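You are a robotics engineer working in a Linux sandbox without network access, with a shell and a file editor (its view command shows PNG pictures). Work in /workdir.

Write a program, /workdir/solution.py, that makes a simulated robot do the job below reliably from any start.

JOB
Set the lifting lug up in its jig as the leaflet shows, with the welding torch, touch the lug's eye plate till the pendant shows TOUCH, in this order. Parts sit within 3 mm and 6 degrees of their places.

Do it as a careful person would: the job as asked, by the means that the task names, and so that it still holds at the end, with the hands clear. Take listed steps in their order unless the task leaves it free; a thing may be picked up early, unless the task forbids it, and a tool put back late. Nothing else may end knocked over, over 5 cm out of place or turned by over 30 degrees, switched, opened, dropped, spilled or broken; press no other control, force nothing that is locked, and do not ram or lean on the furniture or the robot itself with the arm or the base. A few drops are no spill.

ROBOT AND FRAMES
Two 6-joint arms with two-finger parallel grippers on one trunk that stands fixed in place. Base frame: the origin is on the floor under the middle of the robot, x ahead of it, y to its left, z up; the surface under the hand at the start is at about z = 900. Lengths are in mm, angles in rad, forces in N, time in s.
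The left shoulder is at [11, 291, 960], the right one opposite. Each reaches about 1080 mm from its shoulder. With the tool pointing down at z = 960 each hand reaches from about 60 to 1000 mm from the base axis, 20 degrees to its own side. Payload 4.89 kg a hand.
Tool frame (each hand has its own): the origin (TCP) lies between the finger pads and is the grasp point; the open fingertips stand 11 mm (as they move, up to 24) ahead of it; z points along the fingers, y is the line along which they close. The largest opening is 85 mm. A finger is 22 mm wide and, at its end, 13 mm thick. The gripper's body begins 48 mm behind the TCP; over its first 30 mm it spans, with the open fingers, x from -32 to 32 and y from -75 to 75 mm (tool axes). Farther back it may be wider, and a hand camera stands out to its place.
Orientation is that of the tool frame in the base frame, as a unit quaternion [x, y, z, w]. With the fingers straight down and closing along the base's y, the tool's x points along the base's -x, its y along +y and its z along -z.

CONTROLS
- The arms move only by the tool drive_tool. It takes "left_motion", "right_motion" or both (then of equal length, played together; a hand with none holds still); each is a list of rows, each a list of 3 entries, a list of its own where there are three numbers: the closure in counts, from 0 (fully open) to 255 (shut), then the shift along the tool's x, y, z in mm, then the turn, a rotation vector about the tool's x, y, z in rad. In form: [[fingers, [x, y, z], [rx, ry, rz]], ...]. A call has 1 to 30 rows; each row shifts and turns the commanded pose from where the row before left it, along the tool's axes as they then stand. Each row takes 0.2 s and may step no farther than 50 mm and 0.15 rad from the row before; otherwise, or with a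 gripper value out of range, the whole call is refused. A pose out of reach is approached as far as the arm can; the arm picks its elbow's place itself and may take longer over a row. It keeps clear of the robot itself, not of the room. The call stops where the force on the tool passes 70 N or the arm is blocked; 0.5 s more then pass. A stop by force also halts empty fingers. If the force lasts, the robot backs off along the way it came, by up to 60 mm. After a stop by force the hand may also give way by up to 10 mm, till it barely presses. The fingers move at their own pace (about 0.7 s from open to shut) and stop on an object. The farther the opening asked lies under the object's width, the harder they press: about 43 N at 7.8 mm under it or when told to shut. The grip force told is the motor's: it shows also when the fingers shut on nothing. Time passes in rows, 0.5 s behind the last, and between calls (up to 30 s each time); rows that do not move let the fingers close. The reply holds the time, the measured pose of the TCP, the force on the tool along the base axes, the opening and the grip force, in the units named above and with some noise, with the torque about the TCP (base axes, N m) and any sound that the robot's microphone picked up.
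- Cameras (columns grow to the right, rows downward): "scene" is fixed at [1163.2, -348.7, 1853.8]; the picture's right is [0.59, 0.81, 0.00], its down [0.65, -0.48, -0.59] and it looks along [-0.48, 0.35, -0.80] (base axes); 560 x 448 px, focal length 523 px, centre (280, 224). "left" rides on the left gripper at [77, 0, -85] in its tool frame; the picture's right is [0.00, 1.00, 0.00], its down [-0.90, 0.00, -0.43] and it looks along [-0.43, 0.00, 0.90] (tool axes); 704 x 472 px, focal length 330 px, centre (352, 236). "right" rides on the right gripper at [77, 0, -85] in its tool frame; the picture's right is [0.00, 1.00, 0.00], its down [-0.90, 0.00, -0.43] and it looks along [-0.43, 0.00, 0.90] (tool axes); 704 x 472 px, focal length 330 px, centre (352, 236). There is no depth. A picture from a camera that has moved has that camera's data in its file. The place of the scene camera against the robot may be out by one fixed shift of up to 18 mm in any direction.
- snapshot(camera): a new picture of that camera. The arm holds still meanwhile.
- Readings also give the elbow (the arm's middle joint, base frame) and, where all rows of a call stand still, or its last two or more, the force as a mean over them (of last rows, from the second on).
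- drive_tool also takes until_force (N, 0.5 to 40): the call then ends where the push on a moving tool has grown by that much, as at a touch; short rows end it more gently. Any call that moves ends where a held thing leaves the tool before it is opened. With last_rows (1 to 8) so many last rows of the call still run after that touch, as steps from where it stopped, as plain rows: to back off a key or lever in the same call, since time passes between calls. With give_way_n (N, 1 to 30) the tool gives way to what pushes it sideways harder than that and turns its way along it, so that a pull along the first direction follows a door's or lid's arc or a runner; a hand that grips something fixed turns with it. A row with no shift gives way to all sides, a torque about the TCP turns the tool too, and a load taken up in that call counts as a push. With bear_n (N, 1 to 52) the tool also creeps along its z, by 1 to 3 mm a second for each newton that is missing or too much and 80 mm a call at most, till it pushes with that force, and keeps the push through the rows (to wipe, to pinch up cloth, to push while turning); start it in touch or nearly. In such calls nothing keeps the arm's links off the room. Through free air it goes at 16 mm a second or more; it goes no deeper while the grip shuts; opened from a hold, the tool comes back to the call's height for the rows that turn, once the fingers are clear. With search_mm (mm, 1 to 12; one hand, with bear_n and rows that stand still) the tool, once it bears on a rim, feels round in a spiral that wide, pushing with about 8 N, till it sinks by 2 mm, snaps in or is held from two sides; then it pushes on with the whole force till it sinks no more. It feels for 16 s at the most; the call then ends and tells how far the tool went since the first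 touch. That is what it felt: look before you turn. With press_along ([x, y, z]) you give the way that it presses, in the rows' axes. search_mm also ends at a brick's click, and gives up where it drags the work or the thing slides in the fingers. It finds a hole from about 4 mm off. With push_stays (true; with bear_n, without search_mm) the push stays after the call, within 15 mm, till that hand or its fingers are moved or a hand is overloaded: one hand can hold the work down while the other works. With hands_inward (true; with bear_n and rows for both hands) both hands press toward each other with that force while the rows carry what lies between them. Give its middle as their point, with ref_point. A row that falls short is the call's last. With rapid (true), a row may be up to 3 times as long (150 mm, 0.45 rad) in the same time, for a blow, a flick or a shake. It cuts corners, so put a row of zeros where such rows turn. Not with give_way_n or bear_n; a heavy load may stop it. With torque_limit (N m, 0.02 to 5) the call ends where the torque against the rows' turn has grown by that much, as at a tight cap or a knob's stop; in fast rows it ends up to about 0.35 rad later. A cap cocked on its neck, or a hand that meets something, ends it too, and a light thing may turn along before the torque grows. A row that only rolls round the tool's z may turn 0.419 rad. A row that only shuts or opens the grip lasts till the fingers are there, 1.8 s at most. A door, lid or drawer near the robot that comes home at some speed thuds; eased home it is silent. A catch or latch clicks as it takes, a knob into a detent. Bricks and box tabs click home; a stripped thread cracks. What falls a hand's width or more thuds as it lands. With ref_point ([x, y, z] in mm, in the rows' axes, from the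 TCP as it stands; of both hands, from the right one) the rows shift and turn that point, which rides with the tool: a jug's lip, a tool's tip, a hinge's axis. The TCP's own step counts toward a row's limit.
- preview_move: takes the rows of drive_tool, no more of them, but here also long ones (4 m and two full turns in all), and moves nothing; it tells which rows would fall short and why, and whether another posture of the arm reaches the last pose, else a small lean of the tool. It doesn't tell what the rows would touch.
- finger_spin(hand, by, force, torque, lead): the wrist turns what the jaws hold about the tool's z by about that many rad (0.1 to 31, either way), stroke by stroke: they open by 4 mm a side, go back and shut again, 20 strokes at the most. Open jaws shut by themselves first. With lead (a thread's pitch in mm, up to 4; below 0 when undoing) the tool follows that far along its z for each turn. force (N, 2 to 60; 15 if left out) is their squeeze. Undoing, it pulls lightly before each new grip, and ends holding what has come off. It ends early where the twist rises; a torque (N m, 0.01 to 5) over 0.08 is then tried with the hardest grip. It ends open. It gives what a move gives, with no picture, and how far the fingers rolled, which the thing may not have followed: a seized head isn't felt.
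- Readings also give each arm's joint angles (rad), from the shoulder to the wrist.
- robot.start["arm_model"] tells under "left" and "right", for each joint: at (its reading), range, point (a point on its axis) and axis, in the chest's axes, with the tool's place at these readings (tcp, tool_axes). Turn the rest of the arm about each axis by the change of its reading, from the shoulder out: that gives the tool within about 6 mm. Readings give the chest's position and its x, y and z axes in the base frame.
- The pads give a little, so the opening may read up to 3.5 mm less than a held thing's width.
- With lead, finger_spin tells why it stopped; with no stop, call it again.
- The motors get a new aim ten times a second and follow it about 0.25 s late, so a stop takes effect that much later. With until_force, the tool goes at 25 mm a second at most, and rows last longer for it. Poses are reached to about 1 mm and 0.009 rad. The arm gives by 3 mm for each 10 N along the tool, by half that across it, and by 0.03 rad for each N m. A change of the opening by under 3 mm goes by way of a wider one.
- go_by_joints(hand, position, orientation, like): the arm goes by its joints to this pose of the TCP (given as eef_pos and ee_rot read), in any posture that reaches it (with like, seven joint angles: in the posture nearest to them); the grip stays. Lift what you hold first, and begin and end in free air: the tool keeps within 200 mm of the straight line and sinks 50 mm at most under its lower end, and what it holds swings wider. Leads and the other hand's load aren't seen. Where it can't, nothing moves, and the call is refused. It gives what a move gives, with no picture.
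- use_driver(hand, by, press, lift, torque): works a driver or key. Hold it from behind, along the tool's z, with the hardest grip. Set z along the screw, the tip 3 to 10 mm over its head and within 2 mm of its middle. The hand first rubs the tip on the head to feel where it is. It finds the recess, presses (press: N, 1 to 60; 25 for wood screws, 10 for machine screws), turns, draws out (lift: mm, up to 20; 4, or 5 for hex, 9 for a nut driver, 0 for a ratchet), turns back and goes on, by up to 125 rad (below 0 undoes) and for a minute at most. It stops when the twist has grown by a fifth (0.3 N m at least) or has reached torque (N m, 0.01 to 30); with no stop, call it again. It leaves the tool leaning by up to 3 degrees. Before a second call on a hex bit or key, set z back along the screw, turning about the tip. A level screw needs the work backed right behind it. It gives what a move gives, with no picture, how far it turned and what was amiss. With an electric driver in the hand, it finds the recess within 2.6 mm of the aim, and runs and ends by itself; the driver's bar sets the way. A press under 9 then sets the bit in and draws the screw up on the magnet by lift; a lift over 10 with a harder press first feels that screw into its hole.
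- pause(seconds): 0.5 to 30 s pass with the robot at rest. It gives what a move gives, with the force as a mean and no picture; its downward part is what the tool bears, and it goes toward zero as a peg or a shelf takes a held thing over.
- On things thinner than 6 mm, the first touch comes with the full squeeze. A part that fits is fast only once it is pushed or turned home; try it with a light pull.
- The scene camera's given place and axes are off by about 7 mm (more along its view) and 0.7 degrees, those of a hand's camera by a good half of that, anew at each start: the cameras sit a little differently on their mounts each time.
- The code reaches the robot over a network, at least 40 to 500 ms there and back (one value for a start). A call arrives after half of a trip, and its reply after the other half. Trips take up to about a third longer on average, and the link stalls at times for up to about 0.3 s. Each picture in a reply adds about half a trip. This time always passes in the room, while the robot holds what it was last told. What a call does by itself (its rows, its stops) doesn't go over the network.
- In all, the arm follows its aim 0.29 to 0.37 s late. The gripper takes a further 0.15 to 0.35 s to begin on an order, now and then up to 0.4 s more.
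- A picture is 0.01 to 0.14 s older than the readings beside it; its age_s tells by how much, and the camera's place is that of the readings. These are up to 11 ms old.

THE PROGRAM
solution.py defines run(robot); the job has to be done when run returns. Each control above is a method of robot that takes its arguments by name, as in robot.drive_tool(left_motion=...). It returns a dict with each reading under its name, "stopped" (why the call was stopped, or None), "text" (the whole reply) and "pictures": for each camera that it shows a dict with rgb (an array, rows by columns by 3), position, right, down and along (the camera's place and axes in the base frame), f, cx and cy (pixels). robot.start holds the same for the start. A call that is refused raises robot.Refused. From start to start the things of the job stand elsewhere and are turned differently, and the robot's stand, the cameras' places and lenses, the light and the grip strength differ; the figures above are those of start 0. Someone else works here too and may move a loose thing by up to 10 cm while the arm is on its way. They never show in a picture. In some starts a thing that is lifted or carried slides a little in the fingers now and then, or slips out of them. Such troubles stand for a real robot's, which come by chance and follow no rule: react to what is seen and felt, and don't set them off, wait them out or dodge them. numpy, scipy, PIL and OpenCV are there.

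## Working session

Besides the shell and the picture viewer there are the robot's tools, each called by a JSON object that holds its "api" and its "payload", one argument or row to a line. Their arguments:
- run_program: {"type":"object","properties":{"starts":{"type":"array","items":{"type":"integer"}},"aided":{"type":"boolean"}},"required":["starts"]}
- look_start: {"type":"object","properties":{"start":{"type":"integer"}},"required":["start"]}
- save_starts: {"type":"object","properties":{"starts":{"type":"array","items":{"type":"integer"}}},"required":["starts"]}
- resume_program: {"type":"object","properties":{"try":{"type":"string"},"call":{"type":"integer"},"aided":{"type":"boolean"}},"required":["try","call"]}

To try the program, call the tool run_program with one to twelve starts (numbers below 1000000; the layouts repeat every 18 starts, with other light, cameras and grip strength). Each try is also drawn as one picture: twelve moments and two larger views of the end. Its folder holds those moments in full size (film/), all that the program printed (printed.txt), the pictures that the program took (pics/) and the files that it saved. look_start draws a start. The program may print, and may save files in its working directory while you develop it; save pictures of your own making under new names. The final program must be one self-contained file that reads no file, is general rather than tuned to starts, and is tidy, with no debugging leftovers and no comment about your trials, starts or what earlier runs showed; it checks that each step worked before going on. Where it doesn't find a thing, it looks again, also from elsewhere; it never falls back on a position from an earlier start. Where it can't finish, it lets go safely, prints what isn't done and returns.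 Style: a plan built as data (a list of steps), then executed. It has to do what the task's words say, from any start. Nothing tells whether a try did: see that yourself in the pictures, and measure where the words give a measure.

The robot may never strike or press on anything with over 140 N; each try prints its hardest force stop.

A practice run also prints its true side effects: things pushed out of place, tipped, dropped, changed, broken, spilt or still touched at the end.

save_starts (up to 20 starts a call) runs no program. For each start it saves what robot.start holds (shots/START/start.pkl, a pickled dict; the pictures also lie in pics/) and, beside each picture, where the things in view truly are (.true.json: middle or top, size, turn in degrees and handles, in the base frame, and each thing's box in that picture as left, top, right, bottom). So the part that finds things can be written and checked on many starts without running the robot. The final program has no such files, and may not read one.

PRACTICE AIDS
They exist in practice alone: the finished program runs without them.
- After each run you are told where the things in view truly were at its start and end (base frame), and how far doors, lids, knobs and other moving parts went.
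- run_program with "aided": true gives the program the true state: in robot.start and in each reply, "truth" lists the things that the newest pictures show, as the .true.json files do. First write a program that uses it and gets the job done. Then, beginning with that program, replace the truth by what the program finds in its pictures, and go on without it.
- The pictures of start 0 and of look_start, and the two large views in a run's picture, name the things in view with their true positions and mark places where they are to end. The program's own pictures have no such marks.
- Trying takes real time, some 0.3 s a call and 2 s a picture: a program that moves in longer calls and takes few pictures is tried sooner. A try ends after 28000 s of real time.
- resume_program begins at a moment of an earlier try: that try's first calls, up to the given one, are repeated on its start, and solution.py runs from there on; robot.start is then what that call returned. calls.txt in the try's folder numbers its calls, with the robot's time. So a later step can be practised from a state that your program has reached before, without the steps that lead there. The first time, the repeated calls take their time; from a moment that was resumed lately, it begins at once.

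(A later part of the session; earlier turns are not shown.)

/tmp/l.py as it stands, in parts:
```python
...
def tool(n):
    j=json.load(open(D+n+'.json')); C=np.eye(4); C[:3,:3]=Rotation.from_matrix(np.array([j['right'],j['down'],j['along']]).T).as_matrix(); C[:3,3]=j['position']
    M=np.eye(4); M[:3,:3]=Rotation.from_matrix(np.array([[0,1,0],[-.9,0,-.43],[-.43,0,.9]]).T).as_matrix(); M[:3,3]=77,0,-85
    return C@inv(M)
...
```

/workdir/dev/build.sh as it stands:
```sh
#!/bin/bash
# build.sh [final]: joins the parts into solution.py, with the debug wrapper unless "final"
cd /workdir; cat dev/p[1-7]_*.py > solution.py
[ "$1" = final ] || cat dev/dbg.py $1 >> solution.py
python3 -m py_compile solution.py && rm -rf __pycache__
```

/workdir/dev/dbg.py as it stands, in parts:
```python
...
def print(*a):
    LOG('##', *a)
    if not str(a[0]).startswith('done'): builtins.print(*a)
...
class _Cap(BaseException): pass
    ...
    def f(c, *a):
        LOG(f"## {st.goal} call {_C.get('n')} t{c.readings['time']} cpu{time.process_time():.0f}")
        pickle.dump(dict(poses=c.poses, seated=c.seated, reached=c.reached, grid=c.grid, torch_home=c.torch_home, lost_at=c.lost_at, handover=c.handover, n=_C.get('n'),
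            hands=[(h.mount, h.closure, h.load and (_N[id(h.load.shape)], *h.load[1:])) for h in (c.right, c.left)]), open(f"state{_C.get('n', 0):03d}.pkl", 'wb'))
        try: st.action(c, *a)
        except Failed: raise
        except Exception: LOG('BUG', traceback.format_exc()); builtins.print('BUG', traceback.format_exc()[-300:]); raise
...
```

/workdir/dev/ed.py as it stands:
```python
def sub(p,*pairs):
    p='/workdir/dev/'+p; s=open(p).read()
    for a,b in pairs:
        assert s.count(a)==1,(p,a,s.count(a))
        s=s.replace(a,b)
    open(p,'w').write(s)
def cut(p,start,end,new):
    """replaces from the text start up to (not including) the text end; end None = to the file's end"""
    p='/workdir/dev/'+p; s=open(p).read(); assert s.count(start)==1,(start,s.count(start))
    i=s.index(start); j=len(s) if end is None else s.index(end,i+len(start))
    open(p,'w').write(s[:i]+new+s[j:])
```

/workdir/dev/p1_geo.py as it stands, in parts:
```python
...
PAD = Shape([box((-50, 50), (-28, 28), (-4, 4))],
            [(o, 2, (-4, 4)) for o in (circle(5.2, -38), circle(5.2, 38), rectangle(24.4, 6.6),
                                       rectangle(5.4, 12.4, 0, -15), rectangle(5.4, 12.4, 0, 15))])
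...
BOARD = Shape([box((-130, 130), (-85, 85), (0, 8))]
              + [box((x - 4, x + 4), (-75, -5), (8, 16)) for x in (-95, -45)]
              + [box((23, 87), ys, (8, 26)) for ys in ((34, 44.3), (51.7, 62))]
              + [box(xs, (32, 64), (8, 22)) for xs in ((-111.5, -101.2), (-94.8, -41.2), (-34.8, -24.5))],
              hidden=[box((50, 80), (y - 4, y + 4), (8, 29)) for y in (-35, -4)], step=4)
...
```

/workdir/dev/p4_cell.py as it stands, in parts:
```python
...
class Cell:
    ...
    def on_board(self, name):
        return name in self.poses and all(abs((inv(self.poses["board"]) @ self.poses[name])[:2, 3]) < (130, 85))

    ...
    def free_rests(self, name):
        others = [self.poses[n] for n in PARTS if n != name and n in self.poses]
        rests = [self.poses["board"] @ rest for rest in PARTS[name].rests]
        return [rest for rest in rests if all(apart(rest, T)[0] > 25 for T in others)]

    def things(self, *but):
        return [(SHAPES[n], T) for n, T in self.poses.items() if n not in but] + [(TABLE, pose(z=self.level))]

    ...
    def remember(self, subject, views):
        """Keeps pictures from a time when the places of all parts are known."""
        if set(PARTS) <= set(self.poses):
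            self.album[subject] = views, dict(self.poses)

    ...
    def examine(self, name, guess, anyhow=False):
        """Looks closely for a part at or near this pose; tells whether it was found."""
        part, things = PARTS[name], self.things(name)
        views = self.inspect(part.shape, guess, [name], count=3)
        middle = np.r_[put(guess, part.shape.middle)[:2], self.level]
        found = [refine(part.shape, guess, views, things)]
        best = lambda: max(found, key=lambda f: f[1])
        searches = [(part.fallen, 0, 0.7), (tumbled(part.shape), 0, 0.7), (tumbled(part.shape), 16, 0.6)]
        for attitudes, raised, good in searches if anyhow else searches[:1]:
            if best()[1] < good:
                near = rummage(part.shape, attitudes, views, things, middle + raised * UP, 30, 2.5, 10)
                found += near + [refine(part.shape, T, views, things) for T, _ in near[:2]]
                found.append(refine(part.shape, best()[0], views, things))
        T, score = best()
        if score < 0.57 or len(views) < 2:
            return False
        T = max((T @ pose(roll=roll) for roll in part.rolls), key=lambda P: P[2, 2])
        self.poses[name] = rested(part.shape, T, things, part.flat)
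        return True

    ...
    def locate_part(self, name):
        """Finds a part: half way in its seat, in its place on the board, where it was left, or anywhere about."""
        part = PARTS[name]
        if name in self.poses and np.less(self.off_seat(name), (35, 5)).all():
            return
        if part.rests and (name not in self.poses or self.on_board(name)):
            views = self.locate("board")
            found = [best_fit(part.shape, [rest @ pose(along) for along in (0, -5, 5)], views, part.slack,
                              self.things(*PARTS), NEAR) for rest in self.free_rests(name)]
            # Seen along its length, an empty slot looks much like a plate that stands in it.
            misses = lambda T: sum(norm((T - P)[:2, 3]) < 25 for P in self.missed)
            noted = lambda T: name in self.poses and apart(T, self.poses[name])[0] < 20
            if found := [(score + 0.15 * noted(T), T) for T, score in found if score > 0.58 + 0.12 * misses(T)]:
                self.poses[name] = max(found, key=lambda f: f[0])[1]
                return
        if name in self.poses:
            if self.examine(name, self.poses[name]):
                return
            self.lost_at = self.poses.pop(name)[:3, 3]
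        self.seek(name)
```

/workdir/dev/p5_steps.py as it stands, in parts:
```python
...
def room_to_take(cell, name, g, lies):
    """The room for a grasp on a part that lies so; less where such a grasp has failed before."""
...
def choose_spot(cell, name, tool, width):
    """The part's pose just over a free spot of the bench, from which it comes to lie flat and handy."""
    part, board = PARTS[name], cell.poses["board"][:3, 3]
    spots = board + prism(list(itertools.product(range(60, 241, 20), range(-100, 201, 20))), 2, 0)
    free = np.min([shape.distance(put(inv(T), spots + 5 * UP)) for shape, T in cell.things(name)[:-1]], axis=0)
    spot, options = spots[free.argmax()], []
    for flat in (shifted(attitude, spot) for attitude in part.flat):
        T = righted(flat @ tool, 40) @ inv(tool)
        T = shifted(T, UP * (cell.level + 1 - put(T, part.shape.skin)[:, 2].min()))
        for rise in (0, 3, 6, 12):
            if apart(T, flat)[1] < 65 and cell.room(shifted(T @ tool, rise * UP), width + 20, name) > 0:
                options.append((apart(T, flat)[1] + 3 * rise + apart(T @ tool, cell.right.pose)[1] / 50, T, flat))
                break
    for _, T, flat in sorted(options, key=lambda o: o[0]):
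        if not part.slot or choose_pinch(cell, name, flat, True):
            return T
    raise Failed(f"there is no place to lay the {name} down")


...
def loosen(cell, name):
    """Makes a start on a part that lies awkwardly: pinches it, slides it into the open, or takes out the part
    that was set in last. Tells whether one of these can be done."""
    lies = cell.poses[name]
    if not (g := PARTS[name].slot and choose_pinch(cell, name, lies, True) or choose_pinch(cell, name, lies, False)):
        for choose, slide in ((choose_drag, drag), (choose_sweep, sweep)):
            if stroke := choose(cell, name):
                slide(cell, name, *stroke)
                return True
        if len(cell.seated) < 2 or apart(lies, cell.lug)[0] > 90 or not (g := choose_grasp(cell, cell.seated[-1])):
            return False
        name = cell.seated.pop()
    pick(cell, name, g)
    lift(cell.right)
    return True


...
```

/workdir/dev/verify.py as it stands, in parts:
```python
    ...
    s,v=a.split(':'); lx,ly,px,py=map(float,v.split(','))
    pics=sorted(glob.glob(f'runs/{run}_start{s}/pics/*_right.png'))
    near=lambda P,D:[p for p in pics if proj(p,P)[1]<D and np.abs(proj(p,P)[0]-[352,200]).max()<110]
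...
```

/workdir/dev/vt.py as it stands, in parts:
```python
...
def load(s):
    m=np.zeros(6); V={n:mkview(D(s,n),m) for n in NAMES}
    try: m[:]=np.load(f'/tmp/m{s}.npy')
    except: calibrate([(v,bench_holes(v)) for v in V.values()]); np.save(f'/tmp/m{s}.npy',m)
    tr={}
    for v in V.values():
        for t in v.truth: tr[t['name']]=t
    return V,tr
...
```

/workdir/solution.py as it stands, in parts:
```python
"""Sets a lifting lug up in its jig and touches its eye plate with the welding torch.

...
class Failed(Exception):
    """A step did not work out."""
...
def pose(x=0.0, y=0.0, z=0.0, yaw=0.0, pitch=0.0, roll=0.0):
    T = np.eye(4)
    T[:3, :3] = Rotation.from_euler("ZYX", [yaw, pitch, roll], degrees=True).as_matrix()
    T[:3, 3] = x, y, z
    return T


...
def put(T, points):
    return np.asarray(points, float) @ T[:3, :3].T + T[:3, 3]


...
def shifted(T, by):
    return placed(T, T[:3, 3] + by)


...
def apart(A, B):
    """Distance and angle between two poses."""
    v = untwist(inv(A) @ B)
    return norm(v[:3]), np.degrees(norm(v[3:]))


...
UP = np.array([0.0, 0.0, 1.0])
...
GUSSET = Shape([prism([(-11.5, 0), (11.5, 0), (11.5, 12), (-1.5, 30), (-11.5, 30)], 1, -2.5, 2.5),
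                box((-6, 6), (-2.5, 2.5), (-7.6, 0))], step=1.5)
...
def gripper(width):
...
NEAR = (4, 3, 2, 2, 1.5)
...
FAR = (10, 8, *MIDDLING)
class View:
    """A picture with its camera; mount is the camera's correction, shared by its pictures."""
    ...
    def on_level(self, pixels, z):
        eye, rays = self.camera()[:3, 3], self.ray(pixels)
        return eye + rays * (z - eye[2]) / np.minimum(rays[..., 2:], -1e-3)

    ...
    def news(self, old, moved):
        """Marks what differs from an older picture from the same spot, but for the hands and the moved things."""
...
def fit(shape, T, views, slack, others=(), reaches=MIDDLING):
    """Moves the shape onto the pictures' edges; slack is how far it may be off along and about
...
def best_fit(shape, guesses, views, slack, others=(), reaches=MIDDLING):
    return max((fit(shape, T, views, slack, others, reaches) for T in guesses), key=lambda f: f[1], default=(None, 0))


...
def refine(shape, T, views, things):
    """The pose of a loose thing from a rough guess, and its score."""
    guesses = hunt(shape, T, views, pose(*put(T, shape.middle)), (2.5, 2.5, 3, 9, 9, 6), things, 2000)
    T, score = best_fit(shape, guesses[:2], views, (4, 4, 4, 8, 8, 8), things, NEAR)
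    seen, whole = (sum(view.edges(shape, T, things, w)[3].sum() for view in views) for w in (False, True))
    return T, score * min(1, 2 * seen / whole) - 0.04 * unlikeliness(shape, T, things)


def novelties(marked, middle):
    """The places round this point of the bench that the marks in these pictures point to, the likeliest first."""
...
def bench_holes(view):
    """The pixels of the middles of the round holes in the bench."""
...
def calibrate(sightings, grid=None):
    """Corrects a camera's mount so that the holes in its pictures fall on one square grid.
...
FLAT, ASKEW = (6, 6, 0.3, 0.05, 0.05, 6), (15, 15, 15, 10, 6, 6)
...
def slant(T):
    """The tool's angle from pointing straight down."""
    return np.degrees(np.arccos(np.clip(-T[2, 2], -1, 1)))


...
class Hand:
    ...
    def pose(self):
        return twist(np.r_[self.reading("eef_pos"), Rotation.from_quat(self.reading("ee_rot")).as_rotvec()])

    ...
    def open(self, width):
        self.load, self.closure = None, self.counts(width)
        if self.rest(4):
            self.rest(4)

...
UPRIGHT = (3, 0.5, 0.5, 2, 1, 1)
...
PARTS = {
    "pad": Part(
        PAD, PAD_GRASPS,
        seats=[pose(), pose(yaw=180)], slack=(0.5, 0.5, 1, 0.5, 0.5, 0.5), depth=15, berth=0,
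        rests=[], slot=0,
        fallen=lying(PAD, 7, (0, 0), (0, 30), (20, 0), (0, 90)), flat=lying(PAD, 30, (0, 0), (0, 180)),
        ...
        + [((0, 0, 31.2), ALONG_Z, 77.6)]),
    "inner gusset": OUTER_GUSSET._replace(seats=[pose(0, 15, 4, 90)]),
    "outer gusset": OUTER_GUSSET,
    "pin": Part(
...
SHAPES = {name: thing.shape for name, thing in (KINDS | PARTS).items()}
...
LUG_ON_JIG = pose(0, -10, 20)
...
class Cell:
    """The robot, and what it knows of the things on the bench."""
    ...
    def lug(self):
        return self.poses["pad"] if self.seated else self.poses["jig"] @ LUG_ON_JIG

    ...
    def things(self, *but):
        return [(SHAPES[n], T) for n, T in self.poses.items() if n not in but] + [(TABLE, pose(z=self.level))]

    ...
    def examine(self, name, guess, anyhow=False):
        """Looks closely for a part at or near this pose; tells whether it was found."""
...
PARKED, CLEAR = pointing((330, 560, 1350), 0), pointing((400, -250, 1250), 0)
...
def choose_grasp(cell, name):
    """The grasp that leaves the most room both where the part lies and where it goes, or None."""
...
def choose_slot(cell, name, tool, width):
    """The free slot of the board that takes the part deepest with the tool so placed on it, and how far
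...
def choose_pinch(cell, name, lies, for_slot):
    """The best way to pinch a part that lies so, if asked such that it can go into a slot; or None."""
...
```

View /workdir/dev/f524.png

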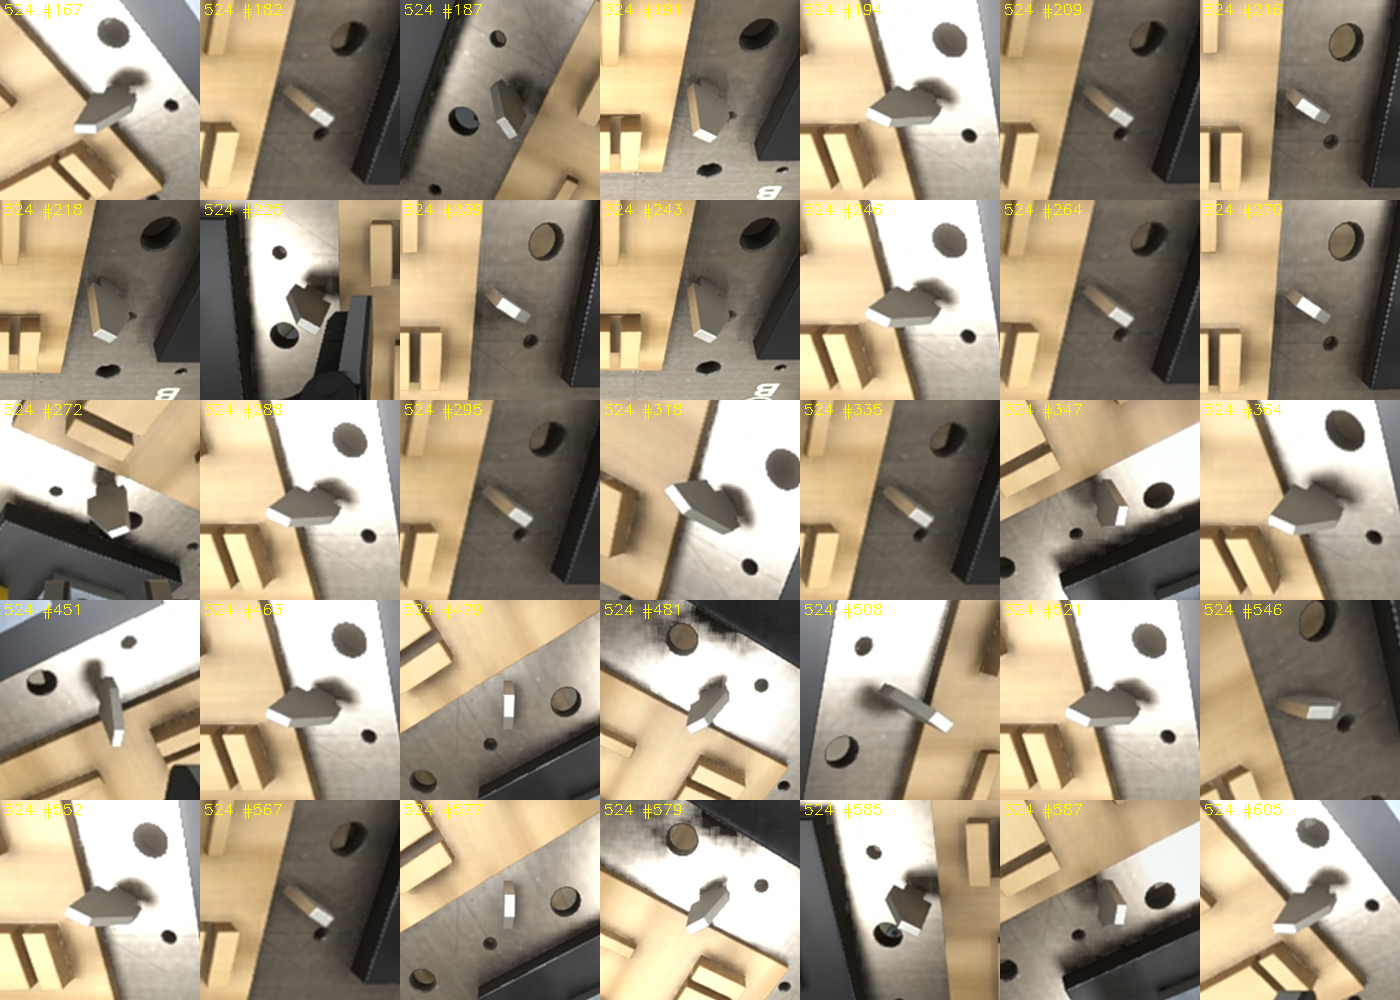

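View /workdir/dev/f519.png

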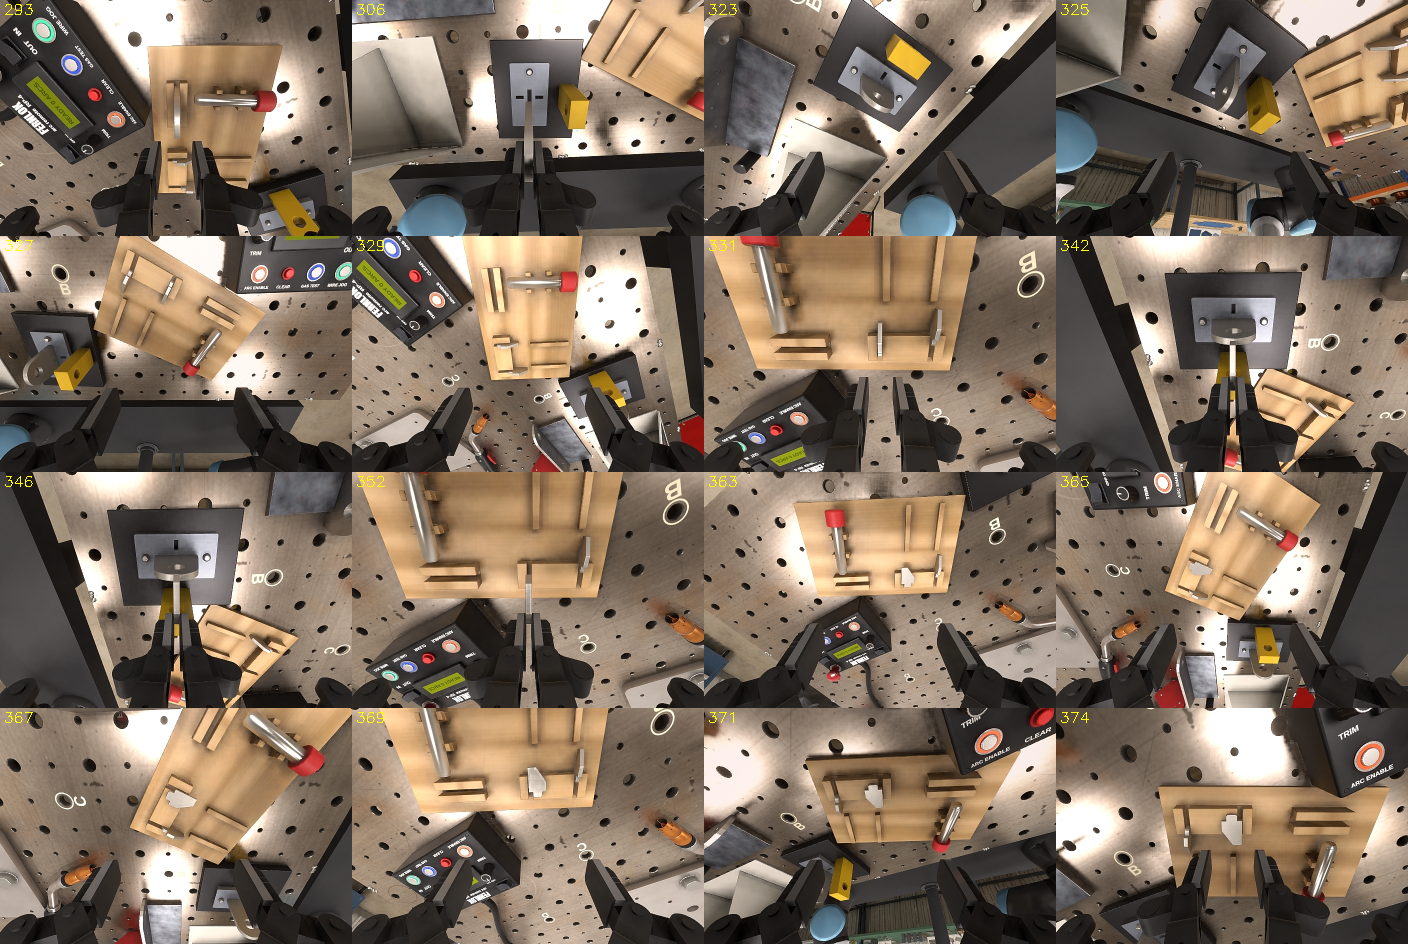

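```bash
cd /workdir; cat > dev/replay.py <<'E'
import glob,json,sys,time,numpy as np
from PIL import Image
exec(open('/workdir/solution.py').read().split('# ======== debug')[0])
np.set_printoptions(precision=1,suppress=True,linewidth=170)
M=np.eye(4); M[:3,:3]=Rotation.from_matrix(np.array([[0,1,0],[-.9,0,-.43],[-.43,0,.9]]).T).as_matrix(); M[:3,3]=77,0,-85
def setup(D):
    class R: start={'left_width':85,'right_width':85}
    c=Cell(R()); c.D=D
    setp(c.left,PARKED); setp(c.right,CLEAR)
    for p in sorted(glob.glob(D+'/pics/*_right.png'))[1:9]:
        v=view(c,p.split('/')[-1][:3]); c.right.sightings.append((v,bench_holes(v)))
    c.grid=calibrate(c.right.sightings); return c
def setp(h,T): h.cell.readings[h.side+'_eef_pos']=T[:3,3]; h.cell.readings[h.side+'_ee_rot']=Rotation.from_matrix(T[:3,:3]).as_quat()
def view(c,n,w=85):
    p=f'{c.D}/pics/{int(n):03d}_right'; j=json.load(open(p+'.json')); j['rgb']=np.array(Image.open(p+'.png').convert('RGB'))
    v=View(j,c.right.mount,[]); v.tool=v.given@inv(M); v.hiders=[(gripper(w),v.tool)]; v.n=n; return v
def W(T): return f"{T[:3,3]} ypr {Rotation.from_matrix(T[:3,:3]).as_euler('ZYX',True)}"
E
cat > /tmp/a.py <<'E'
exec(open('/workdir/dev/replay.py').read())
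c=setup('/workdir/runs/044_start524')
c.poses={'jig':pose(585,15,900,-90),'board':pose(585,-250,900,-90),'pendant':pose(781,-375,900,-88),'leaflet':pose(585,355,900,-90)}
vs=[view(c,n) for n in (182,194,198)]
for n in ('jig','board'):
    for y in (0,180):
        T,s=fit(SHAPES[n],c.poses[n]@pose(yaw=y),[view(c,k) for k in (167,172,182,194,198)],FLAT,(),FAR); print(n,y,round(s,2),W(T))
        if s>0.5: best=T
    c.poses[n]=best
c.poses['pad']=c.poses['jig']@LUG_ON_JIG
for n in ('eye plate','inner gusset'): c.poses[n]=c.poses['pad']@PARTS[n].seats[0]
c.poses['pin']=c.poses['board']@PARTS['pin'].rests[0]; c.seated=['pad','eye plate','inner gusset']
for p in sorted(glob.glob(c.D+'/pics/*_right.png')):
    n=int(p.split('/')[-1][:3])
    if 150<n<300:
        v=view(c,n); print(n,'tcp+60',put(v.tool,(0,0,60+22)),round(slant(v.tool)),'look',v.on_level(v.centre-[0,76],912))
name='outer gusset'
for ns in ((187,189,191),(216,218,220),(239,241,243)):
    vs=[view(c,n) for n in ns]; c.inspect=lambda *a,**k:vs; c.poses.pop(name,None)
    t=time.time(); r=c.examine(name,pose(605,-105,905),True); print(ns,r,r and W(c.poses[name]),round(time.time()-t),flush=True)
    for y in (59,239):
        T,s=refine(GUSSET,pose(605,-105,907.6,y),vs,c.things(name)); print('  true',y,round(s,2),W(T))
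    if r:
        g=choose_grasp(c,name); print('  grasp',g and (W(c.poses[name]@g.pose),g.width))
        if not g:
            g=choose_pinch(c,name,c.poses[name],True); print('  pinch',g and (W(c.poses[name]@g.pose),g.width))
E
cat > /tmp/b.py <<'E'
exec(open('/workdir/dev/replay.py').read())
c=setup('/workdir/runs/044_start519')
c.poses={'jig':pose(438,101,900,177),'board':pose(503,-122,900,-118),'pendant':pose(631,-275,900,-88),'leaflet':pose(435,455,900,-90)}
for n,ks in (('jig',(323,325)),('board',(363,365)),('pendant',(363,329))):
    o=[fit(SHAPES[n],c.poses[n]@pose(yaw=y),[view(c,k) for k in ks],FLAT,(),FAR) for y in (0,90,180,270)]
    c.poses[n],s=max(o,key=lambda f:f[1]); print(n,round(s,2),W(c.poses[n]))
c.poses['pad']=c.poses['jig']@LUG_ON_JIG; c.poses['eye plate']=c.poses['pad']@PARTS['eye plate'].seats[0]; c.seated=['pad','eye plate']
c.poses['pin']=c.poses['board']@PARTS['pin'].rests[0]; name='inner gusset'
c.poses['outer gusset']=c.poses['board']@PARTS[name].rests[1]
v=view(c,331,20); print('pick tool',W(v.tool))
for r in PARTS[name].rests:
    T,s=fit(GUSSET,c.poses['board']@r,[view(c,327),view(c,329),v],UPRIGHT,c.things(*PARTS),NEAR); print(' rest',round(s,2),W(inv(c.poses['board'])@T), 'in tool',W(inv(v.tool@pose(z=60))@T))
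for n in (342,346,352):
    v=view(c,n,5); print(n,W(v.tool), 'in lug', W(inv(c.lug)@v.tool), 'in board',W(inv(c.poses['board'])@v.tool))
    for g in PARTS[name].grasps[:2]:
        held=v.tool@inv(g.pose)
        print('  ',[round(fit(GUSSET,shifted(held,-d*UP),[v],(0.7,0.5,3,0.5,2,0.5),reaches=NEAR)[1],2) for d in range(0,31,3)])
vs=[view(c,n) for n in (367,369,371)]; c.inspect=lambda *a,**k:vs
r=c.examine(name,pose(561,-96,920),True); print(r,W(c.poses[name]),flush=True)
for slot in (True,False):
    g=choose_pinch(c,name,c.poses[name],slot); print('pinch',slot,g and (W(g.pose),g.width),flush=True)
c.poses['outer gusset']=c.lug@PARTS[name].seats[0]
g=choose_pinch(c,name,c.poses[name],True); print('pinch with the other gone',g and (W(g.pose),g.width, choose_slot(c,name,g.pose,g.width)[1]))
E
(python3 /tmp/a.py > /tmp/a.out 2>&1 &  python3 /tmp/b.py > /tmp/b.out 2>&1; wait); cat /tmp/a.out /tmp/b.out; nproc
```

```text
jig 0 0.79 [585.5  15.4 899.6] ypr [-90.1   0.   -0. ]
jig 180 0.55 [585.5  15.5 899.6] ypr [90.  0.  0.]
board 0 0.75 [ 585.5 -250.2  899.5] ypr [-90.1  -0.   -0. ]
board 180 0.38 [ 585.5 -250.2  899.5] ypr [89.9  0.   0. ]
163 tcp+60 [ 588.4 -248.2 1029.4] 5 look [ 589.8 -256.1  912. ]
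165 tcp+60 [ 586.5 -250.3 1030. ] 5 look [ 579.4 -247.1  912. ]
167 tcp+60 [605.4   2.6 990.4] 5 look [587.1   7.7 912. ]
169 tcp+60 [587.1  41.7 991.3] 5 look [592.1  23.7 912. ]
172 tcp+60 [ 636.4 -152.3  926.1] 3 look [ 597.4 -156.4  912. ]
182 tcp+60 [ 588.  -249.9 1030.3] 5 look [ 582.1 -255.4  912. ]
185 tcp+60 [ 584.4 -251.1 1029.7] 5 look [ 583.4 -243.7  912. ]
187 tcp+60 [ 605.  -164.7  972.3] 5 look [ 623.6 -148.8  912. ]
189 tcp+60 [ 652.1 -151.6  974.1] 5 look [ 628.7 -156.3  912. ]
191 tcp+60 [ 624.6 -151.8  979.8] 37 look [ 640.3 -156.2  912. ]
194 tcp+60 [609.9  16.  990.5] 5 look [591.8  11.4 912. ]
196 tcp+60 [575.4  37.3 990.6] 5 look [588.9  23.8 912. ]
198 tcp+60 [ 638.7 -152.1  929.2] 18 look [ 601.3 -157.1  912. ]
209 tcp+60 [ 587.8 -248.5 1030.7] 5 look [ 582.3 -253.4  912. ]
211 tcp+60 [ 585.3 -248.5 1029.1] 5 look [ 592.9 -251.7  912. ]
213 tcp+60 [ 604.7 -152.5  971.3] 5 look [ 629.1 -147.9  912. ]
216 tcp+60 [ 655.1 -151.1  971.5] 5 look [ 630.6 -155.8  912. ]
218 tcp+60 [ 628.4 -153.   979.4] 37 look [ 644.1 -157.8  912. ]
220 tcp+60 [611.8  15.5 990.2] 5 look [593.6  10.8 912. ]
223 tcp+60 [572.7  37.9 991.2] 5 look [585.4  24.6 912. ]
225 tcp+60 [ 641.2 -152.6  929.6] 11 look [ 681.9 -147.   912. ]
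234 tcp+60 [ 585.4 -249.1 1029.5] 5 look [ 593.8 -247.9  912. ]
237 tcp+60 [ 588.7 -249.2 1030.2] 5 look [ 585.7 -256.   912. ]
239 tcp+60 [ 657.2 -152.1  964.7] 5 look [ 630.7 -156.7  912. ]
241 tcp+60 [ 609.2 -151.   963.3] 5 look [ 636.2 -146.5  912. ]
243 tcp+60 [ 630.9 -151.1  972. ] 37 look [ 638.1 -155.6  912. ]
246 tcp+60 [610.   15.6 991. ] 5 look [591.8  10.8 912. ]
248 tcp+60 [574.5  38.1 990.5] 5 look [588.   24.7 912. ]
250 tcp+60 [ 643.7 -152.6  931.9] 19 look [ 607.8 -158.   912. ]
264 tcp+60 [ 587.5 -248.2 1030.7] 5 look [ 581.7 -253.4  912. ]
266 tcp+60 [ 585.6 -248.7 1028.2] 5 look [ 593.4 -251.6  912. ]
268 tcp+60 [ 611.6 -151.6  965.1] 5 look [ 638. -147.  912.]
270 tcp+60 [ 663.  -151.7  965.6] 5 look [ 636.8 -156.1  912. ]
272 tcp+60 [ 631.7 -141.2  970.2] 22 look [ 640.6 -147.4  912. ]
275 tcp+60 [563.3  27.9 989.1] 5 look [581.9  22.3 912. ]
277 tcp+60 [608.6  28.2 992.4] 5 look [595.8  15.3 912. ]
280 tcp+60 [ 538.9 -120.  1210. ] 13 look [ 495.7 -126.   912. ]
282 tcp+60 [ 694.5  -87.4 1193.2] 15 look [790.5 -57.2 912. ]
285 tcp+60 [ 500.5  106.3 1186.5] 17 look [506.7 212.1 912. ]
288 tcp+60 [610.2  15.4 990.9] 5 look [591.9  10.5 912. ]
290 tcp+60 [574.5  37.6 990.8] 5 look [587.8  24.3 912. ]
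295 tcp+60 [ 587.2 -248.6 1030.3] 5 look [ 580.8 -253.8  912. ]
297 tcp+60 [ 586.  -248.5 1028.2] 5 look [ 594.5 -251.1  912. ]
299 tcp+60 [604.8  33.2 946.4] 5 look [637.   37.8 912. ]
(187, 189, 191) True [ 605.4 -104.6  907.6] ypr [59.5  0.4 -0.2] 27
  true 59 0.69 [ 605.4 -104.6  908.3] ypr [59.5  0.5 -0.2]
  true 239 0.41 [ 605.6 -104.3  908.7] ypr [-121.     4.9    0.4]
  grasp ('[610.2 -96.1 939.5] ypr [-120.5   -0.4 -179.8]', 5)
(216, 218, 220) True [ 605.6 -104.6  907.5] ypr [59.1  0.5 -0.2] 35
  true 59 0.69 [ 605.6 -104.6  908. ] ypr [59.2  0.5 -0.1]
  true 239 0.43 [ 605.7 -104.5  908.3] ypr [-120.2    5.    -0. ]
  grasp ('[610.6 -96.2 939.4] ypr [-120.9   -0.5 -179.8]', 5)
(239, 241, 243) True [ 605.5 -104.5  907.5] ypr [59.3  0.4 -0. ] 12
  true 59 0.72 [ 605.5 -104.5  908. ] ypr [59.3  0.4 -0. ]
  true 239 0.47 [ 605.9 -104.4  908.6] ypr [-122.4    5.5    0.7]
  grasp ('[610.4 -96.2 939.5] ypr [-120.7   -0.4 -180. ]', 5)
jig 0.87 [438.5 101.  900.1] ypr [177.   0.   0.]
board 0.8 [ 503.4 -121.5  899.9] ypr [-117.8   -0.    -0. ]
pendant 0.51 [ 627.2 -274.6  900.1] ypr [-88.2  -0.    0. ]
pick tool [ 568.6 -109.4 1011.5] ypr [ 152.2    0.1 -178.5]
 rest 0.58 [-37.9  48.5  18. ] ypr [90.   0.  -0.9] in tool [ 3.7 -0.9 33.7] ypr [-179.9   -0.1 -179.4]
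 rest 0.36 [-98.   49.1  18. ] ypr [90.   0.  -1.1] in tool [ 3.  59.2 32.1] ypr [-180.    -0.1 -179.6]
 rest 0.55 [-37.9  48.8  18. ] ypr [-90.1   0.    1. ] in tool [ 3.4 -0.9 33.6] ypr [  0.1   0.1 179.5]
 rest 0.36 [-98.   49.2  18. ] ypr [-89.9  -0.    0.8] in tool [ 2.9 59.2 32.1] ypr [ -0.    0.1 179.4]
342 [ 436.9   81.7 1042. ] ypr [  86.9    0.1 -179.8] in lug [  0.6  29.4 121.8] ypr [ -90.     0.1 -179.7] in board [-148.7 -153.7  142.1] ypr [-155.3    0.1 -179.8]
   [np.float64(0.53), np.float64(0.52), np.float64(0.5), np.float64(0.48), np.float64(0.51), np.float64(0.56), np.float64(0.58), np.float64(0.61), np.float64(0.64), np.float64(0.65), np.float64(0.63)]
   [np.float64(0.63), np.float64(0.65), np.float64(0.64), np.float64(0.66), np.float64(0.56), np.float64(0.58), np.float64(0.63), np.float64(0.58), np.float64(0.63), np.float64(0.7), np.float64(0.69)]
346 [ 438.1   81.9 1041.8] ypr [  86.4    0.1 -179.8] in lug [ -0.7  29.2 121.6] ypr [ -90.5    0.1 -179.8] in board [-149.4 -152.7  141.9] ypr [-155.8    0.1 -179.8]
   [np.float64(0.48), np.float64(0.53), np.float64(0.55), np.float64(0.52), np.float64(0.62), np.float64(0.65), np.float64(0.69), np.float64(0.7), np.float64(0.61), np.float64(0.61), np.float64(0.53)]
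   [np.float64(0.67), np.float64(0.65), np.float64(0.6), np.float64(0.6), np.float64(0.57), np.float64(0.6), np.float64(0.64), np.float64(0.57), np.float64(0.59), np.float64(0.61), np.float64(0.63)]
352 [ 570.9 -115.3 1018.8] ypr [152.1   1.7 179.9] in lug [-143.7  219.    98.6] ypr [-24.9   1.7 179.9] in board [-37.   56.8 118.9] ypr [-90.1   1.7 179.9]
   [np.float64(0.57), np.float64(0.61), np.float64(0.62), np.float64(0.57), np.float64(0.58), np.float64(0.65), np.float64(0.69), np.float64(0.65), np.float64(0.62), np.float64(0.57), np.float64(0.54)]
   [np.float64(0.64), np.float64(0.56), np.float64(0.58), np.float64(0.58), np.float64(0.58), np.float64(0.61), np.float64(0.6), np.float64(0.63), np.float64(0.66), np.float64(0.65), np.float64(0.72)]
True [ 570.4 -103.4  924.2] ypr [ 62.9   0.  -90. ]
pinch True None
<sys>:0: UserWarning: Gimbal lock detected. Setting third angle to zero since it is not possible to uniquely determine all angles.
pinch False ('[ -0.  -23.3   9.5] ypr [90. 90.  0.]', 23)
pinch with the other gone ('[ -0.  -22.6  20.9] ypr [ 90. -40. 180.]', 23, np.float64(8.0))
2
```

```bash
cd /workdir; cp solution.py dev/sol_043.py; python3 - <<'E'
exec(open('dev/ed.py').read())
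sub('p4_cell.py',
 ("""        if set(PARTS) <= set(self.poses):
            self.album""", """        if set(PARTS) <= set(self.poses) and not self.troubled:
            self.album"""),
 ("""    def things(self, *but):""", """    def misses(self, T):
        \"\"\"How often the hand has gone for something here in vain.\"\"\"
        return sum(norm((T - P)[:2, 3]) < 25 for P in self.missed)

    def things(self, *but):"""),
 ("""        if score < 0.57 or len(views) < 2:""", """        if score < 0.57 + (0 if anyhow else 0.1 * self.misses(T)) or len(views) < 2:"""),
 ("""            found = [best_fit(part.shape, [rest @ pose(along) for along in (0, -5, 5)], views, part.slack,
                              self.things(*PARTS), NEAR) for rest in self.free_rests(name)]
            # Seen along its length, an empty slot looks much like a plate that stands in it.
            misses = lambda T: sum(norm((T - P)[:2, 3]) < 25 for P in self.missed)
            noted = lambda T: name in self.poses and apart(T, self.poses[name])[0] < 20
            if found := [(score + 0.15 * noted(T), T) for T, score in found if score > 0.58 + 0.12 * misses(T)]:
                self.poses[name] = max(found, key=lambda f: f[0])[1]
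                return
""", """            rests = [rest for rest in self.free_rests(name) if name not in self.poses
                     or self.poses[name][2, 2] > 0.7 and apart(rest, self.poses[name])[0] < 25]
            found = [best_fit(part.shape, [rest @ pose(along) for along in (0, -5, 5)], views, part.slack,
                              self.things(*PARTS), NEAR) for rest in rests]
            # Seen along its length, an empty slot looks much like a plate that stands in it.
            if found := [(T, score) for T, score in found if score > 0.58 + 0.12 * self.misses(T)]:
                self.poses[name] = max(found, key=lambda f: f[1])[0]
                return
"""))
sub('p5_steps.py',
 ("""    for _, T, flat in sorted(options, key=lambda o: o[0]):
        if not part.slot or choose_pinch(cell, name, flat, True):
            return T
    raise Failed(f"there is no place to lay the {name} down")
""", """    if not options:
        raise Failed(f"there is no place to lay the {name} down")
    options.sort(key=lambda o: o[0])
    return next((T for _, T, flat in options if not part.slot or choose_pinch(cell, name, flat, True)), options[0][1])
"""),
 ("""    \"\"\"Makes a start on a part that lies awkwardly: pinches it, slides it into the open, or takes out the part
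    that was set in last. Tells whether one of these can be done.\"\"\"
    lies = cell.poses[name]
""", """    \"\"\"Makes a start on a part that lies awkwardly: lets its twin go first, pinches it, slides it into the open,
    or takes out the part that was set in last. Tells whether one of these can be done.\"\"\"
    lies, twin = cell.poses[name], "outer gusset"
    beside_lug = apart(lies, cell.lug)[0] < 90
    if name == "inner gusset" and not beside_lug and cell.on_board(twin) and choose_grasp(cell, twin):
        cell.poses[name], cell.poses[twin] = cell.poses[twin], lies
        return True
"""),
 ("if len(cell.seated) < 2 or apart(lies, cell.lug)[0] > 90 or not", "if len(cell.seated) < 2 or not beside_lug or not"))
E
dev/build.sh final
cat > /tmp/a2.py <<'E'
exec(open('/tmp/a.py').read().split("for p in sorted(glob")[0])
name='outer gusset'; c.poses[name]=c.poses['board']@PARTS[name].rests[1]
_r=refine
for ns in ((187,189,191),(213,216,218),(239,241,243)):
    vs=[view(c,n) for n in ns]; c.inspect=lambda *a,**k:vs; guess=c.poses[name]
    r=c.examine(name,guess); print(ns,r,W(c.poses[name]),round(refine(GUSSET,c.poses[name],vs,c.things(name))[1],2),flush=True)
E
cat > /tmp/a3.py <<'E'
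exec(open('/tmp/a.py').read().split("for p in sorted(glob")[0])
name='outer gusset'; rest=c.poses['board']@PARTS[name].rests[1]
ns=[int(p.split('/')[-1][:3]) for p in sorted(glob.glob(c.D+'/pics/*_right.png'))]; print(ns[:40])
vw={n:view(c,n) for n in ns if n<300}
moved=[(GUSSET,rest)]
marked=[]
for new in (288,290,295,297):
    old=min((n for n in vw if 130<n<158),key=lambda n:np.hypot(*apart(vw[n].tool,vw[new].tool))); d=apart(vw[old].tool,vw[new].tool); print(new,old,np.round(d))
    if d[0]<25: marked.append((vw[new],vw[new].news(vw[old],moved)))
print(novelties(marked,np.r_[620,-130,900.])[:5])
E
(timeout 200 python3 /tmp/a2.py > /tmp/a.out 2>&1 &  timeout 200 python3 /tmp/a3.py > /tmp/b.out 2>&1; wait); cat /tmp/a.out /tmp/b.out
python3 - <<'E'
import glob,cv2,numpy as np
def sm(n):
    im=cv2.resize(cv2.imread(f'/workdir/runs/044_start519/pics/{n:03d}_right.png'),(352,236),interpolation=cv2.INTER_AREA); cv2.putText(im,str(n),(3,14),0,0.5,(0,255,255),1); return im
sel=[20,29,46,54,68,71,82,98,112,124,135,142,156,166,218,230]
cv2.imwrite('/workdir/dev/f519b.png',np.vstack([np.hstack([sm(p) for p in sel[i:i+4]]) for i in range(0,16,4)]))
E
```

```text
jig 0 0.79 [585.5  15.4 899.6] ypr [-90.1   0.   -0. ]
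jig 180 0.55 [585.5  15.5 899.6] ypr [90.  0.  0.]
board 0 0.75 [ 585.5 -250.2  899.5] ypr [-90.1  -0.   -0. ]
board 180 0.38 [ 585.5 -250.2  899.5] ypr [89.9  0.   0. ]
(187, 189, 191) True [ 634.  -152.3  916.6] ypr [  0.4 -19.1   0. ] 0.45
(213, 216, 218) False [ 634.  -152.3  916.6] ypr [  0.4 -19.1   0. ] 0.55
(239, 241, 243) True [ 622.8 -152.   924.9] ypr [ -12.1  -76.2 -166.5] 0.55
jig 0 0.79 [585.5  15.4 899.6] ypr [-90.1   0.   -0. ]
jig 180 0.55 [585.5  15.5 899.6] ypr [90.  0.  0.]
board 0 0.75 [ 585.5 -250.2  899.5] ypr [-90.1  -0.   -0. ]
board 180 0.38 [ 585.5 -250.2  899.5] ypr [89.9  0.   0. ]
[0, 7, 10, 12, 15, 18, 20, 23, 27, 30, 45, 63, 65, 68, 70, 74, 87, 103, 106, 108, 110, 113, 123, 137, 139, 141, 144, 146, 163, 165, 167, 169, 172, 182, 185, 187, 189, 191, 194, 196]
288 137 [1. 1.]
290 139 [0. 0.]
295 144 [ 2. 30.]
297 141 [ 2. 30.]
[[ 605. -105.  904.]
 [ 500.  -70.  904.]
 [ 470. -115.  904.]
 [ 475. -170.  924.]
 [ 510. -235.  904.]]
```

View /workdir/dev/f519b.png

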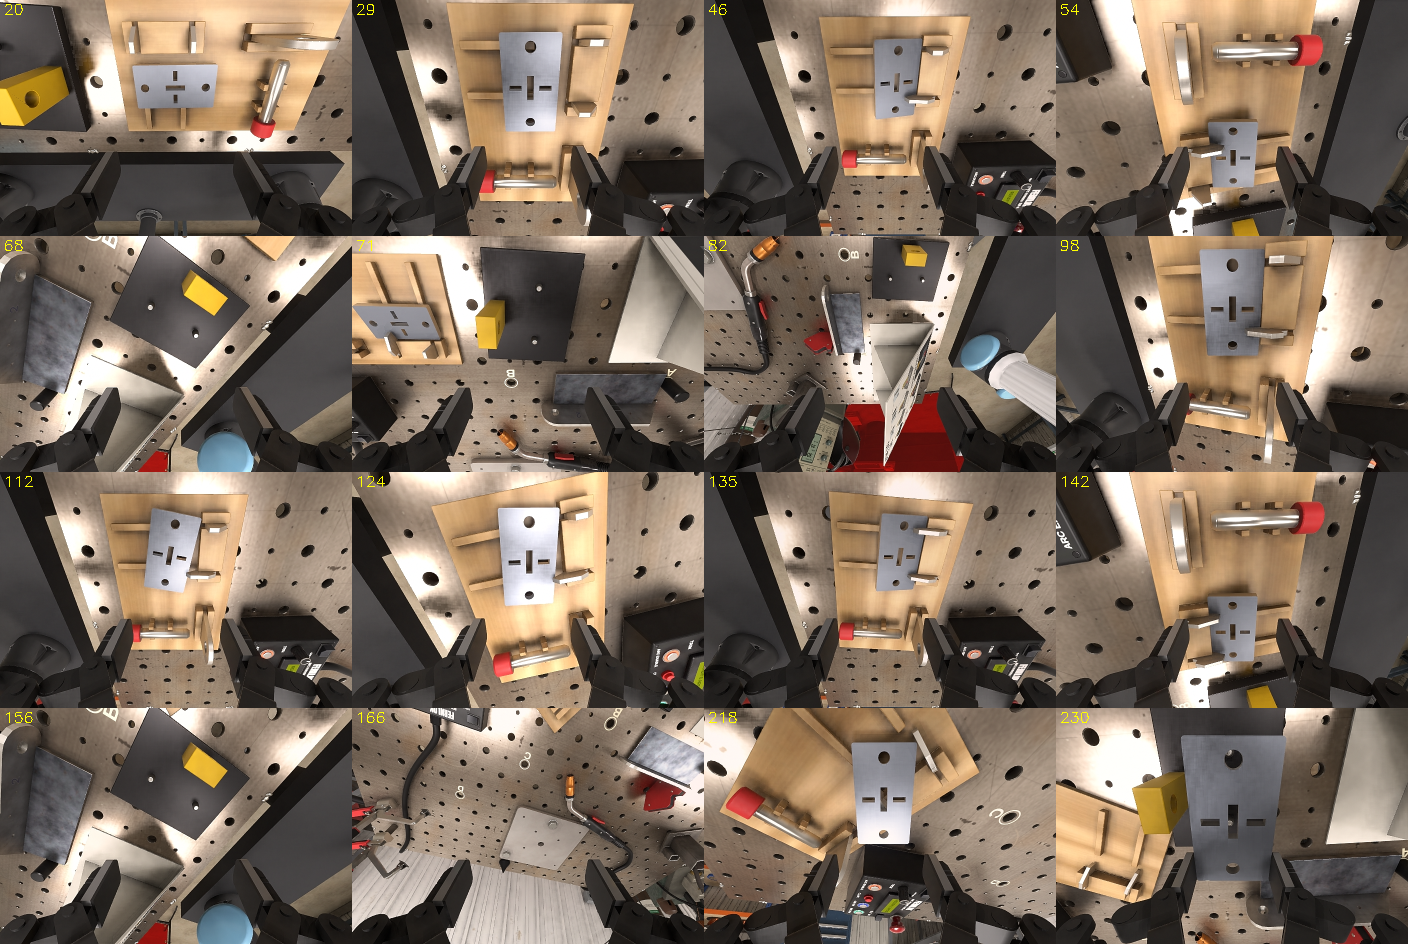

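```bash
cd /workdir; cat > /tmp/c.py <<'E'
exec(open('/workdir/dev/replay.py').read())
c=setup('/workdir/runs/044_start519')
c.poses={'jig':pose(437,101,900,177),'board':pose(435,-150,900,-90),'pendant':pose(631,-275,900,-88),'leaflet':pose(435,455,900,-90)}
c.poses['board'],s=fit(BOARD,c.poses['board'],[view(c,k) for k in (23,25,29)],FLAT,(),FAR); print(s,W(c.poses['board']))
for name, nth in (("eye plate", 0), ("inner gusset", 0), ("outer gusset", 1), ("pin", 0)): c.poses[name] = c.poses["board"] @ PARTS[name].rests[nth]
for ks in ((20,23,25),(29,)):
    T,s=refine(PAD,pose(427,-94,920,-89),[view(c,k) for k in ks],c.things()); print('pad',ks,round(s,2),W(T),'in board',W(inv(c.poses['board'])@T))
    if len(ks)>1: c.poses['pad']=T
v=view(c,29); print('tool in pad',W(inv(c.poses['pad'])@v.tool@pose(z=60)))
g=choose_grasp(c,'pad'); print(W(g.pose),g.cost,room_to_take(c,'pad',g,c.poses['pad']))
B=c.poses['board']
for n in (46,54,74,98,112,124,135,142,161,171,173,175,178,180,183,186,188,190,193,195,198,201,203,205,208,210,212,214,216,218):
    v=view(c,n); a=fit(BOARD,B,[v],FLAT,(),FAR); b=fit(BOARD,pose(503.4,-121.5,900,-117.8),[v],FLAT,(),FAR)
    print(n,'old',round(a[1],2),a[0][:2,3],'new',round(b[1],2),'tool',v.tool[:3,3])
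E
timeout 100 python3 /tmp/c.py; sed -n '22,42p;120,182p' runs/044_start519/calls.txt | awk '{printf "%s %s %s; ", $1,$2,substr($4,1,4)}'
```

```text
0.6394826082943714 [ 435.4 -150.1  900. ] ypr [-90.1  -0.   -0. ]
pad (20, 23, 25) 0.88 [427.2 -94.  920.5] ypr [-89.4   0.    0.1] in board [-56.1  -8.3  20.5] ypr [0.6 0.1 0.1]
pad (29,) 0.92 [427.5 -93.9 920.9] ypr [-89.4   0.2   0.2] in board [-56.1  -8.   20.9] ypr [0.6 0.2 0.2]
tool in pad [37.2 -1.6 19.8] ypr [-180.    -0.  -179.8]
[-37.   -2.5  17.7] ypr [ -0.   0. 180.] 0.3125 1.447397312474621
46 old 0.44 [ 437.4 -148.6] new 0.15 tool [ 430.1 -111.1 1045. ]
54 old 0.34 [ 435.5 -148.4] new 0.14 tool [ 468.3 -141.6  997.4]
74 old 0.73 [ 445.4 -148.4] new 0.26 tool [ 558.2 -118.7 1291.3]
98 old 0.39 [ 437.3 -148.4] new 0.15 tool [ 465.6 -141.5  998.3]
112 old 0.46 [ 436.2 -148.3] new 0.18 tool [ 448.2 -106.6 1045.2]
124 old 0.39 [ 435.2 -148.2] new 0.16 tool [ 424.9 -118.3 1002.1]
135 old 0.47 [ 438.5 -147.1] new 0.17 tool [ 441.5 -103.1 1048.1]
142 old 0.25 [ 436.1 -149.3] new 0.16 tool [ 478.3 -140.   995.9]
161 old 0.21 [ 438.3 -152.4] new 0.68 tool [ 558.1 -119.6 1291.5]
171 old 0.0 [ 435.4 -150.1] new 0.29 tool [ 500.6   82.1 1264.8]
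173 old 0.23 [ 437.7 -152.3] new 0.72 tool [ 451.1   91.2 1072.4]
175 old 0.0 [ 435.4 -150.1] new 0.84 tool [ 441.2  117.3 1073.9]
178 old 0.11 [ 435.3 -151.6] new 0.63 tool [ 613.3  -63.7 1027.3]
180 old 0.24 [ 433.9 -151.2] new 0.7 tool [ 585.9  -77.4 1034.2]
183 old 0.18 [ 437.3 -152. ] new 0.57 tool [ 614.1  -93.7 1028.9]
186 old 0.2 [ 438.1 -151.4] new 0.63 tool [ 598.   -50.2 1033. ]
188 old 0.12 [ 433.  -149.9] new 0.63 tool [ 598.4  -17.9 1028.1]
190 old 0.18 [ 437.1 -144.9] new 0.58 tool [ 568.7  -33.4 1032. ]
193 old 0.2 [ 437.  -152.5] new 0.62 tool [ 524.7   10.2 1041.9]
195 old 0.15 [ 432.6 -149.7] new 0.75 tool [ 492.8   26.4 1040.3]
198 old 0.22 [ 437.8 -151.6] new 0.72 tool [ 496.    -3.1 1039.6]
201 old 0.22 [ 436.5 -151.3] new 0.72 tool [ 589.6  -72.6 1116.9]
203 old 0.18 [ 436.1 -152. ] new 0.64 tool [ 587.3  -74.3 1116.1]
205 old 0.18 [ 437.2 -151.8] new 0.73 tool [ 561.3  -23.5 1107.7]
208 old 0.17 [ 437.1 -154.2] new 0.62 tool [ 556.9 -110.  1061. ]
210 old 0.11 [ 434.6 -151.8] new 0.65 tool [ 558.8  -79.8 1058.3]
212 old 0.18 [ 434.6 -149.3] new 0.66 tool [ 559.1  -75.6 1059.3]
214 old 0.24 [ 435.8 -151.7] new 0.69 tool [ 428.6   81.7 1071.5]
216 old 0.19 [ 436.4 -152. ] new 0.66 tool [ 456.6  103.8 1076.1]
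218 old 0.17 [ 434.  -150.1] new 0.61 tool [ 548.8 -104.5 1014.6]
22 80.9 driv; 23 81.0 snap; 24 82.9 driv; 25 84.3 driv; 26 85.7 driv; 27 88.1 driv; 28 89.6 driv; 29 91.0 driv; 30 92.4 driv; 31 93.8 driv; 32 96.6 driv; 33 100.4 driv; 34 102.0 driv; 35 105.2 driv; 36 105.3 snap; 37 110.9 driv; 38 111.2 snap; 39 115.4 driv; 40 115.5 snap; 41 150.5 driv; 42 150.7 snap; 120 374.9 driv; 121 377.4 driv; 122 378.8 driv; 123 380.2 driv; 124 381.6 driv; 125 383.8 driv; 126 385.8 driv; 127 387.6 driv; 128 390.2 driv; 129 392.6 driv; 130 397.1 driv; 131 397.2 snap; 132 402.5 driv; 133 402.6 snap; 134 406.4 driv; 135 407.8 driv; 136 407.9 snap; 137 411.0 driv; 138 412.4 driv; 139 413.8 driv; 140 414.0 snap; 141 418.3 driv; 142 419.8 driv; 143 421.2 driv; 144 422.6 driv; 145 422.7 snap; 146 428.3 driv; 147 428.4 snap; 148 433.9 driv; 149 434.1 snap; 150 438.4 driv; 151 438.5 snap; 152 443.8 driv; 153 444.0 snap; 154 451.4 driv; 155 453.6 driv; 156 453.7 snap; 157 485.8 driv; 158 485.9 snap; 159 491.3 driv; 160 491.4 snap; 161 495.1 driv; 162 495.3 snap; 163 527.5 driv; 164 527.7 snap; 165 532.8 driv; 166 532.9 snap; 167 540.4 driv; 168 542.6 driv; 169 542.7 snap; 170 575.2 driv; 171 575.3 snap; 172 580.7 driv; 173 580.8 snap; 174 584.7 driv; 175 584.8 snap; 176 609.0 driv; 177 609.1 snap; 178 614.4 driv; 179 614.5 snap; 180 621.6 driv; 181 621.7 snap; 182 626.9 driv; 
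```

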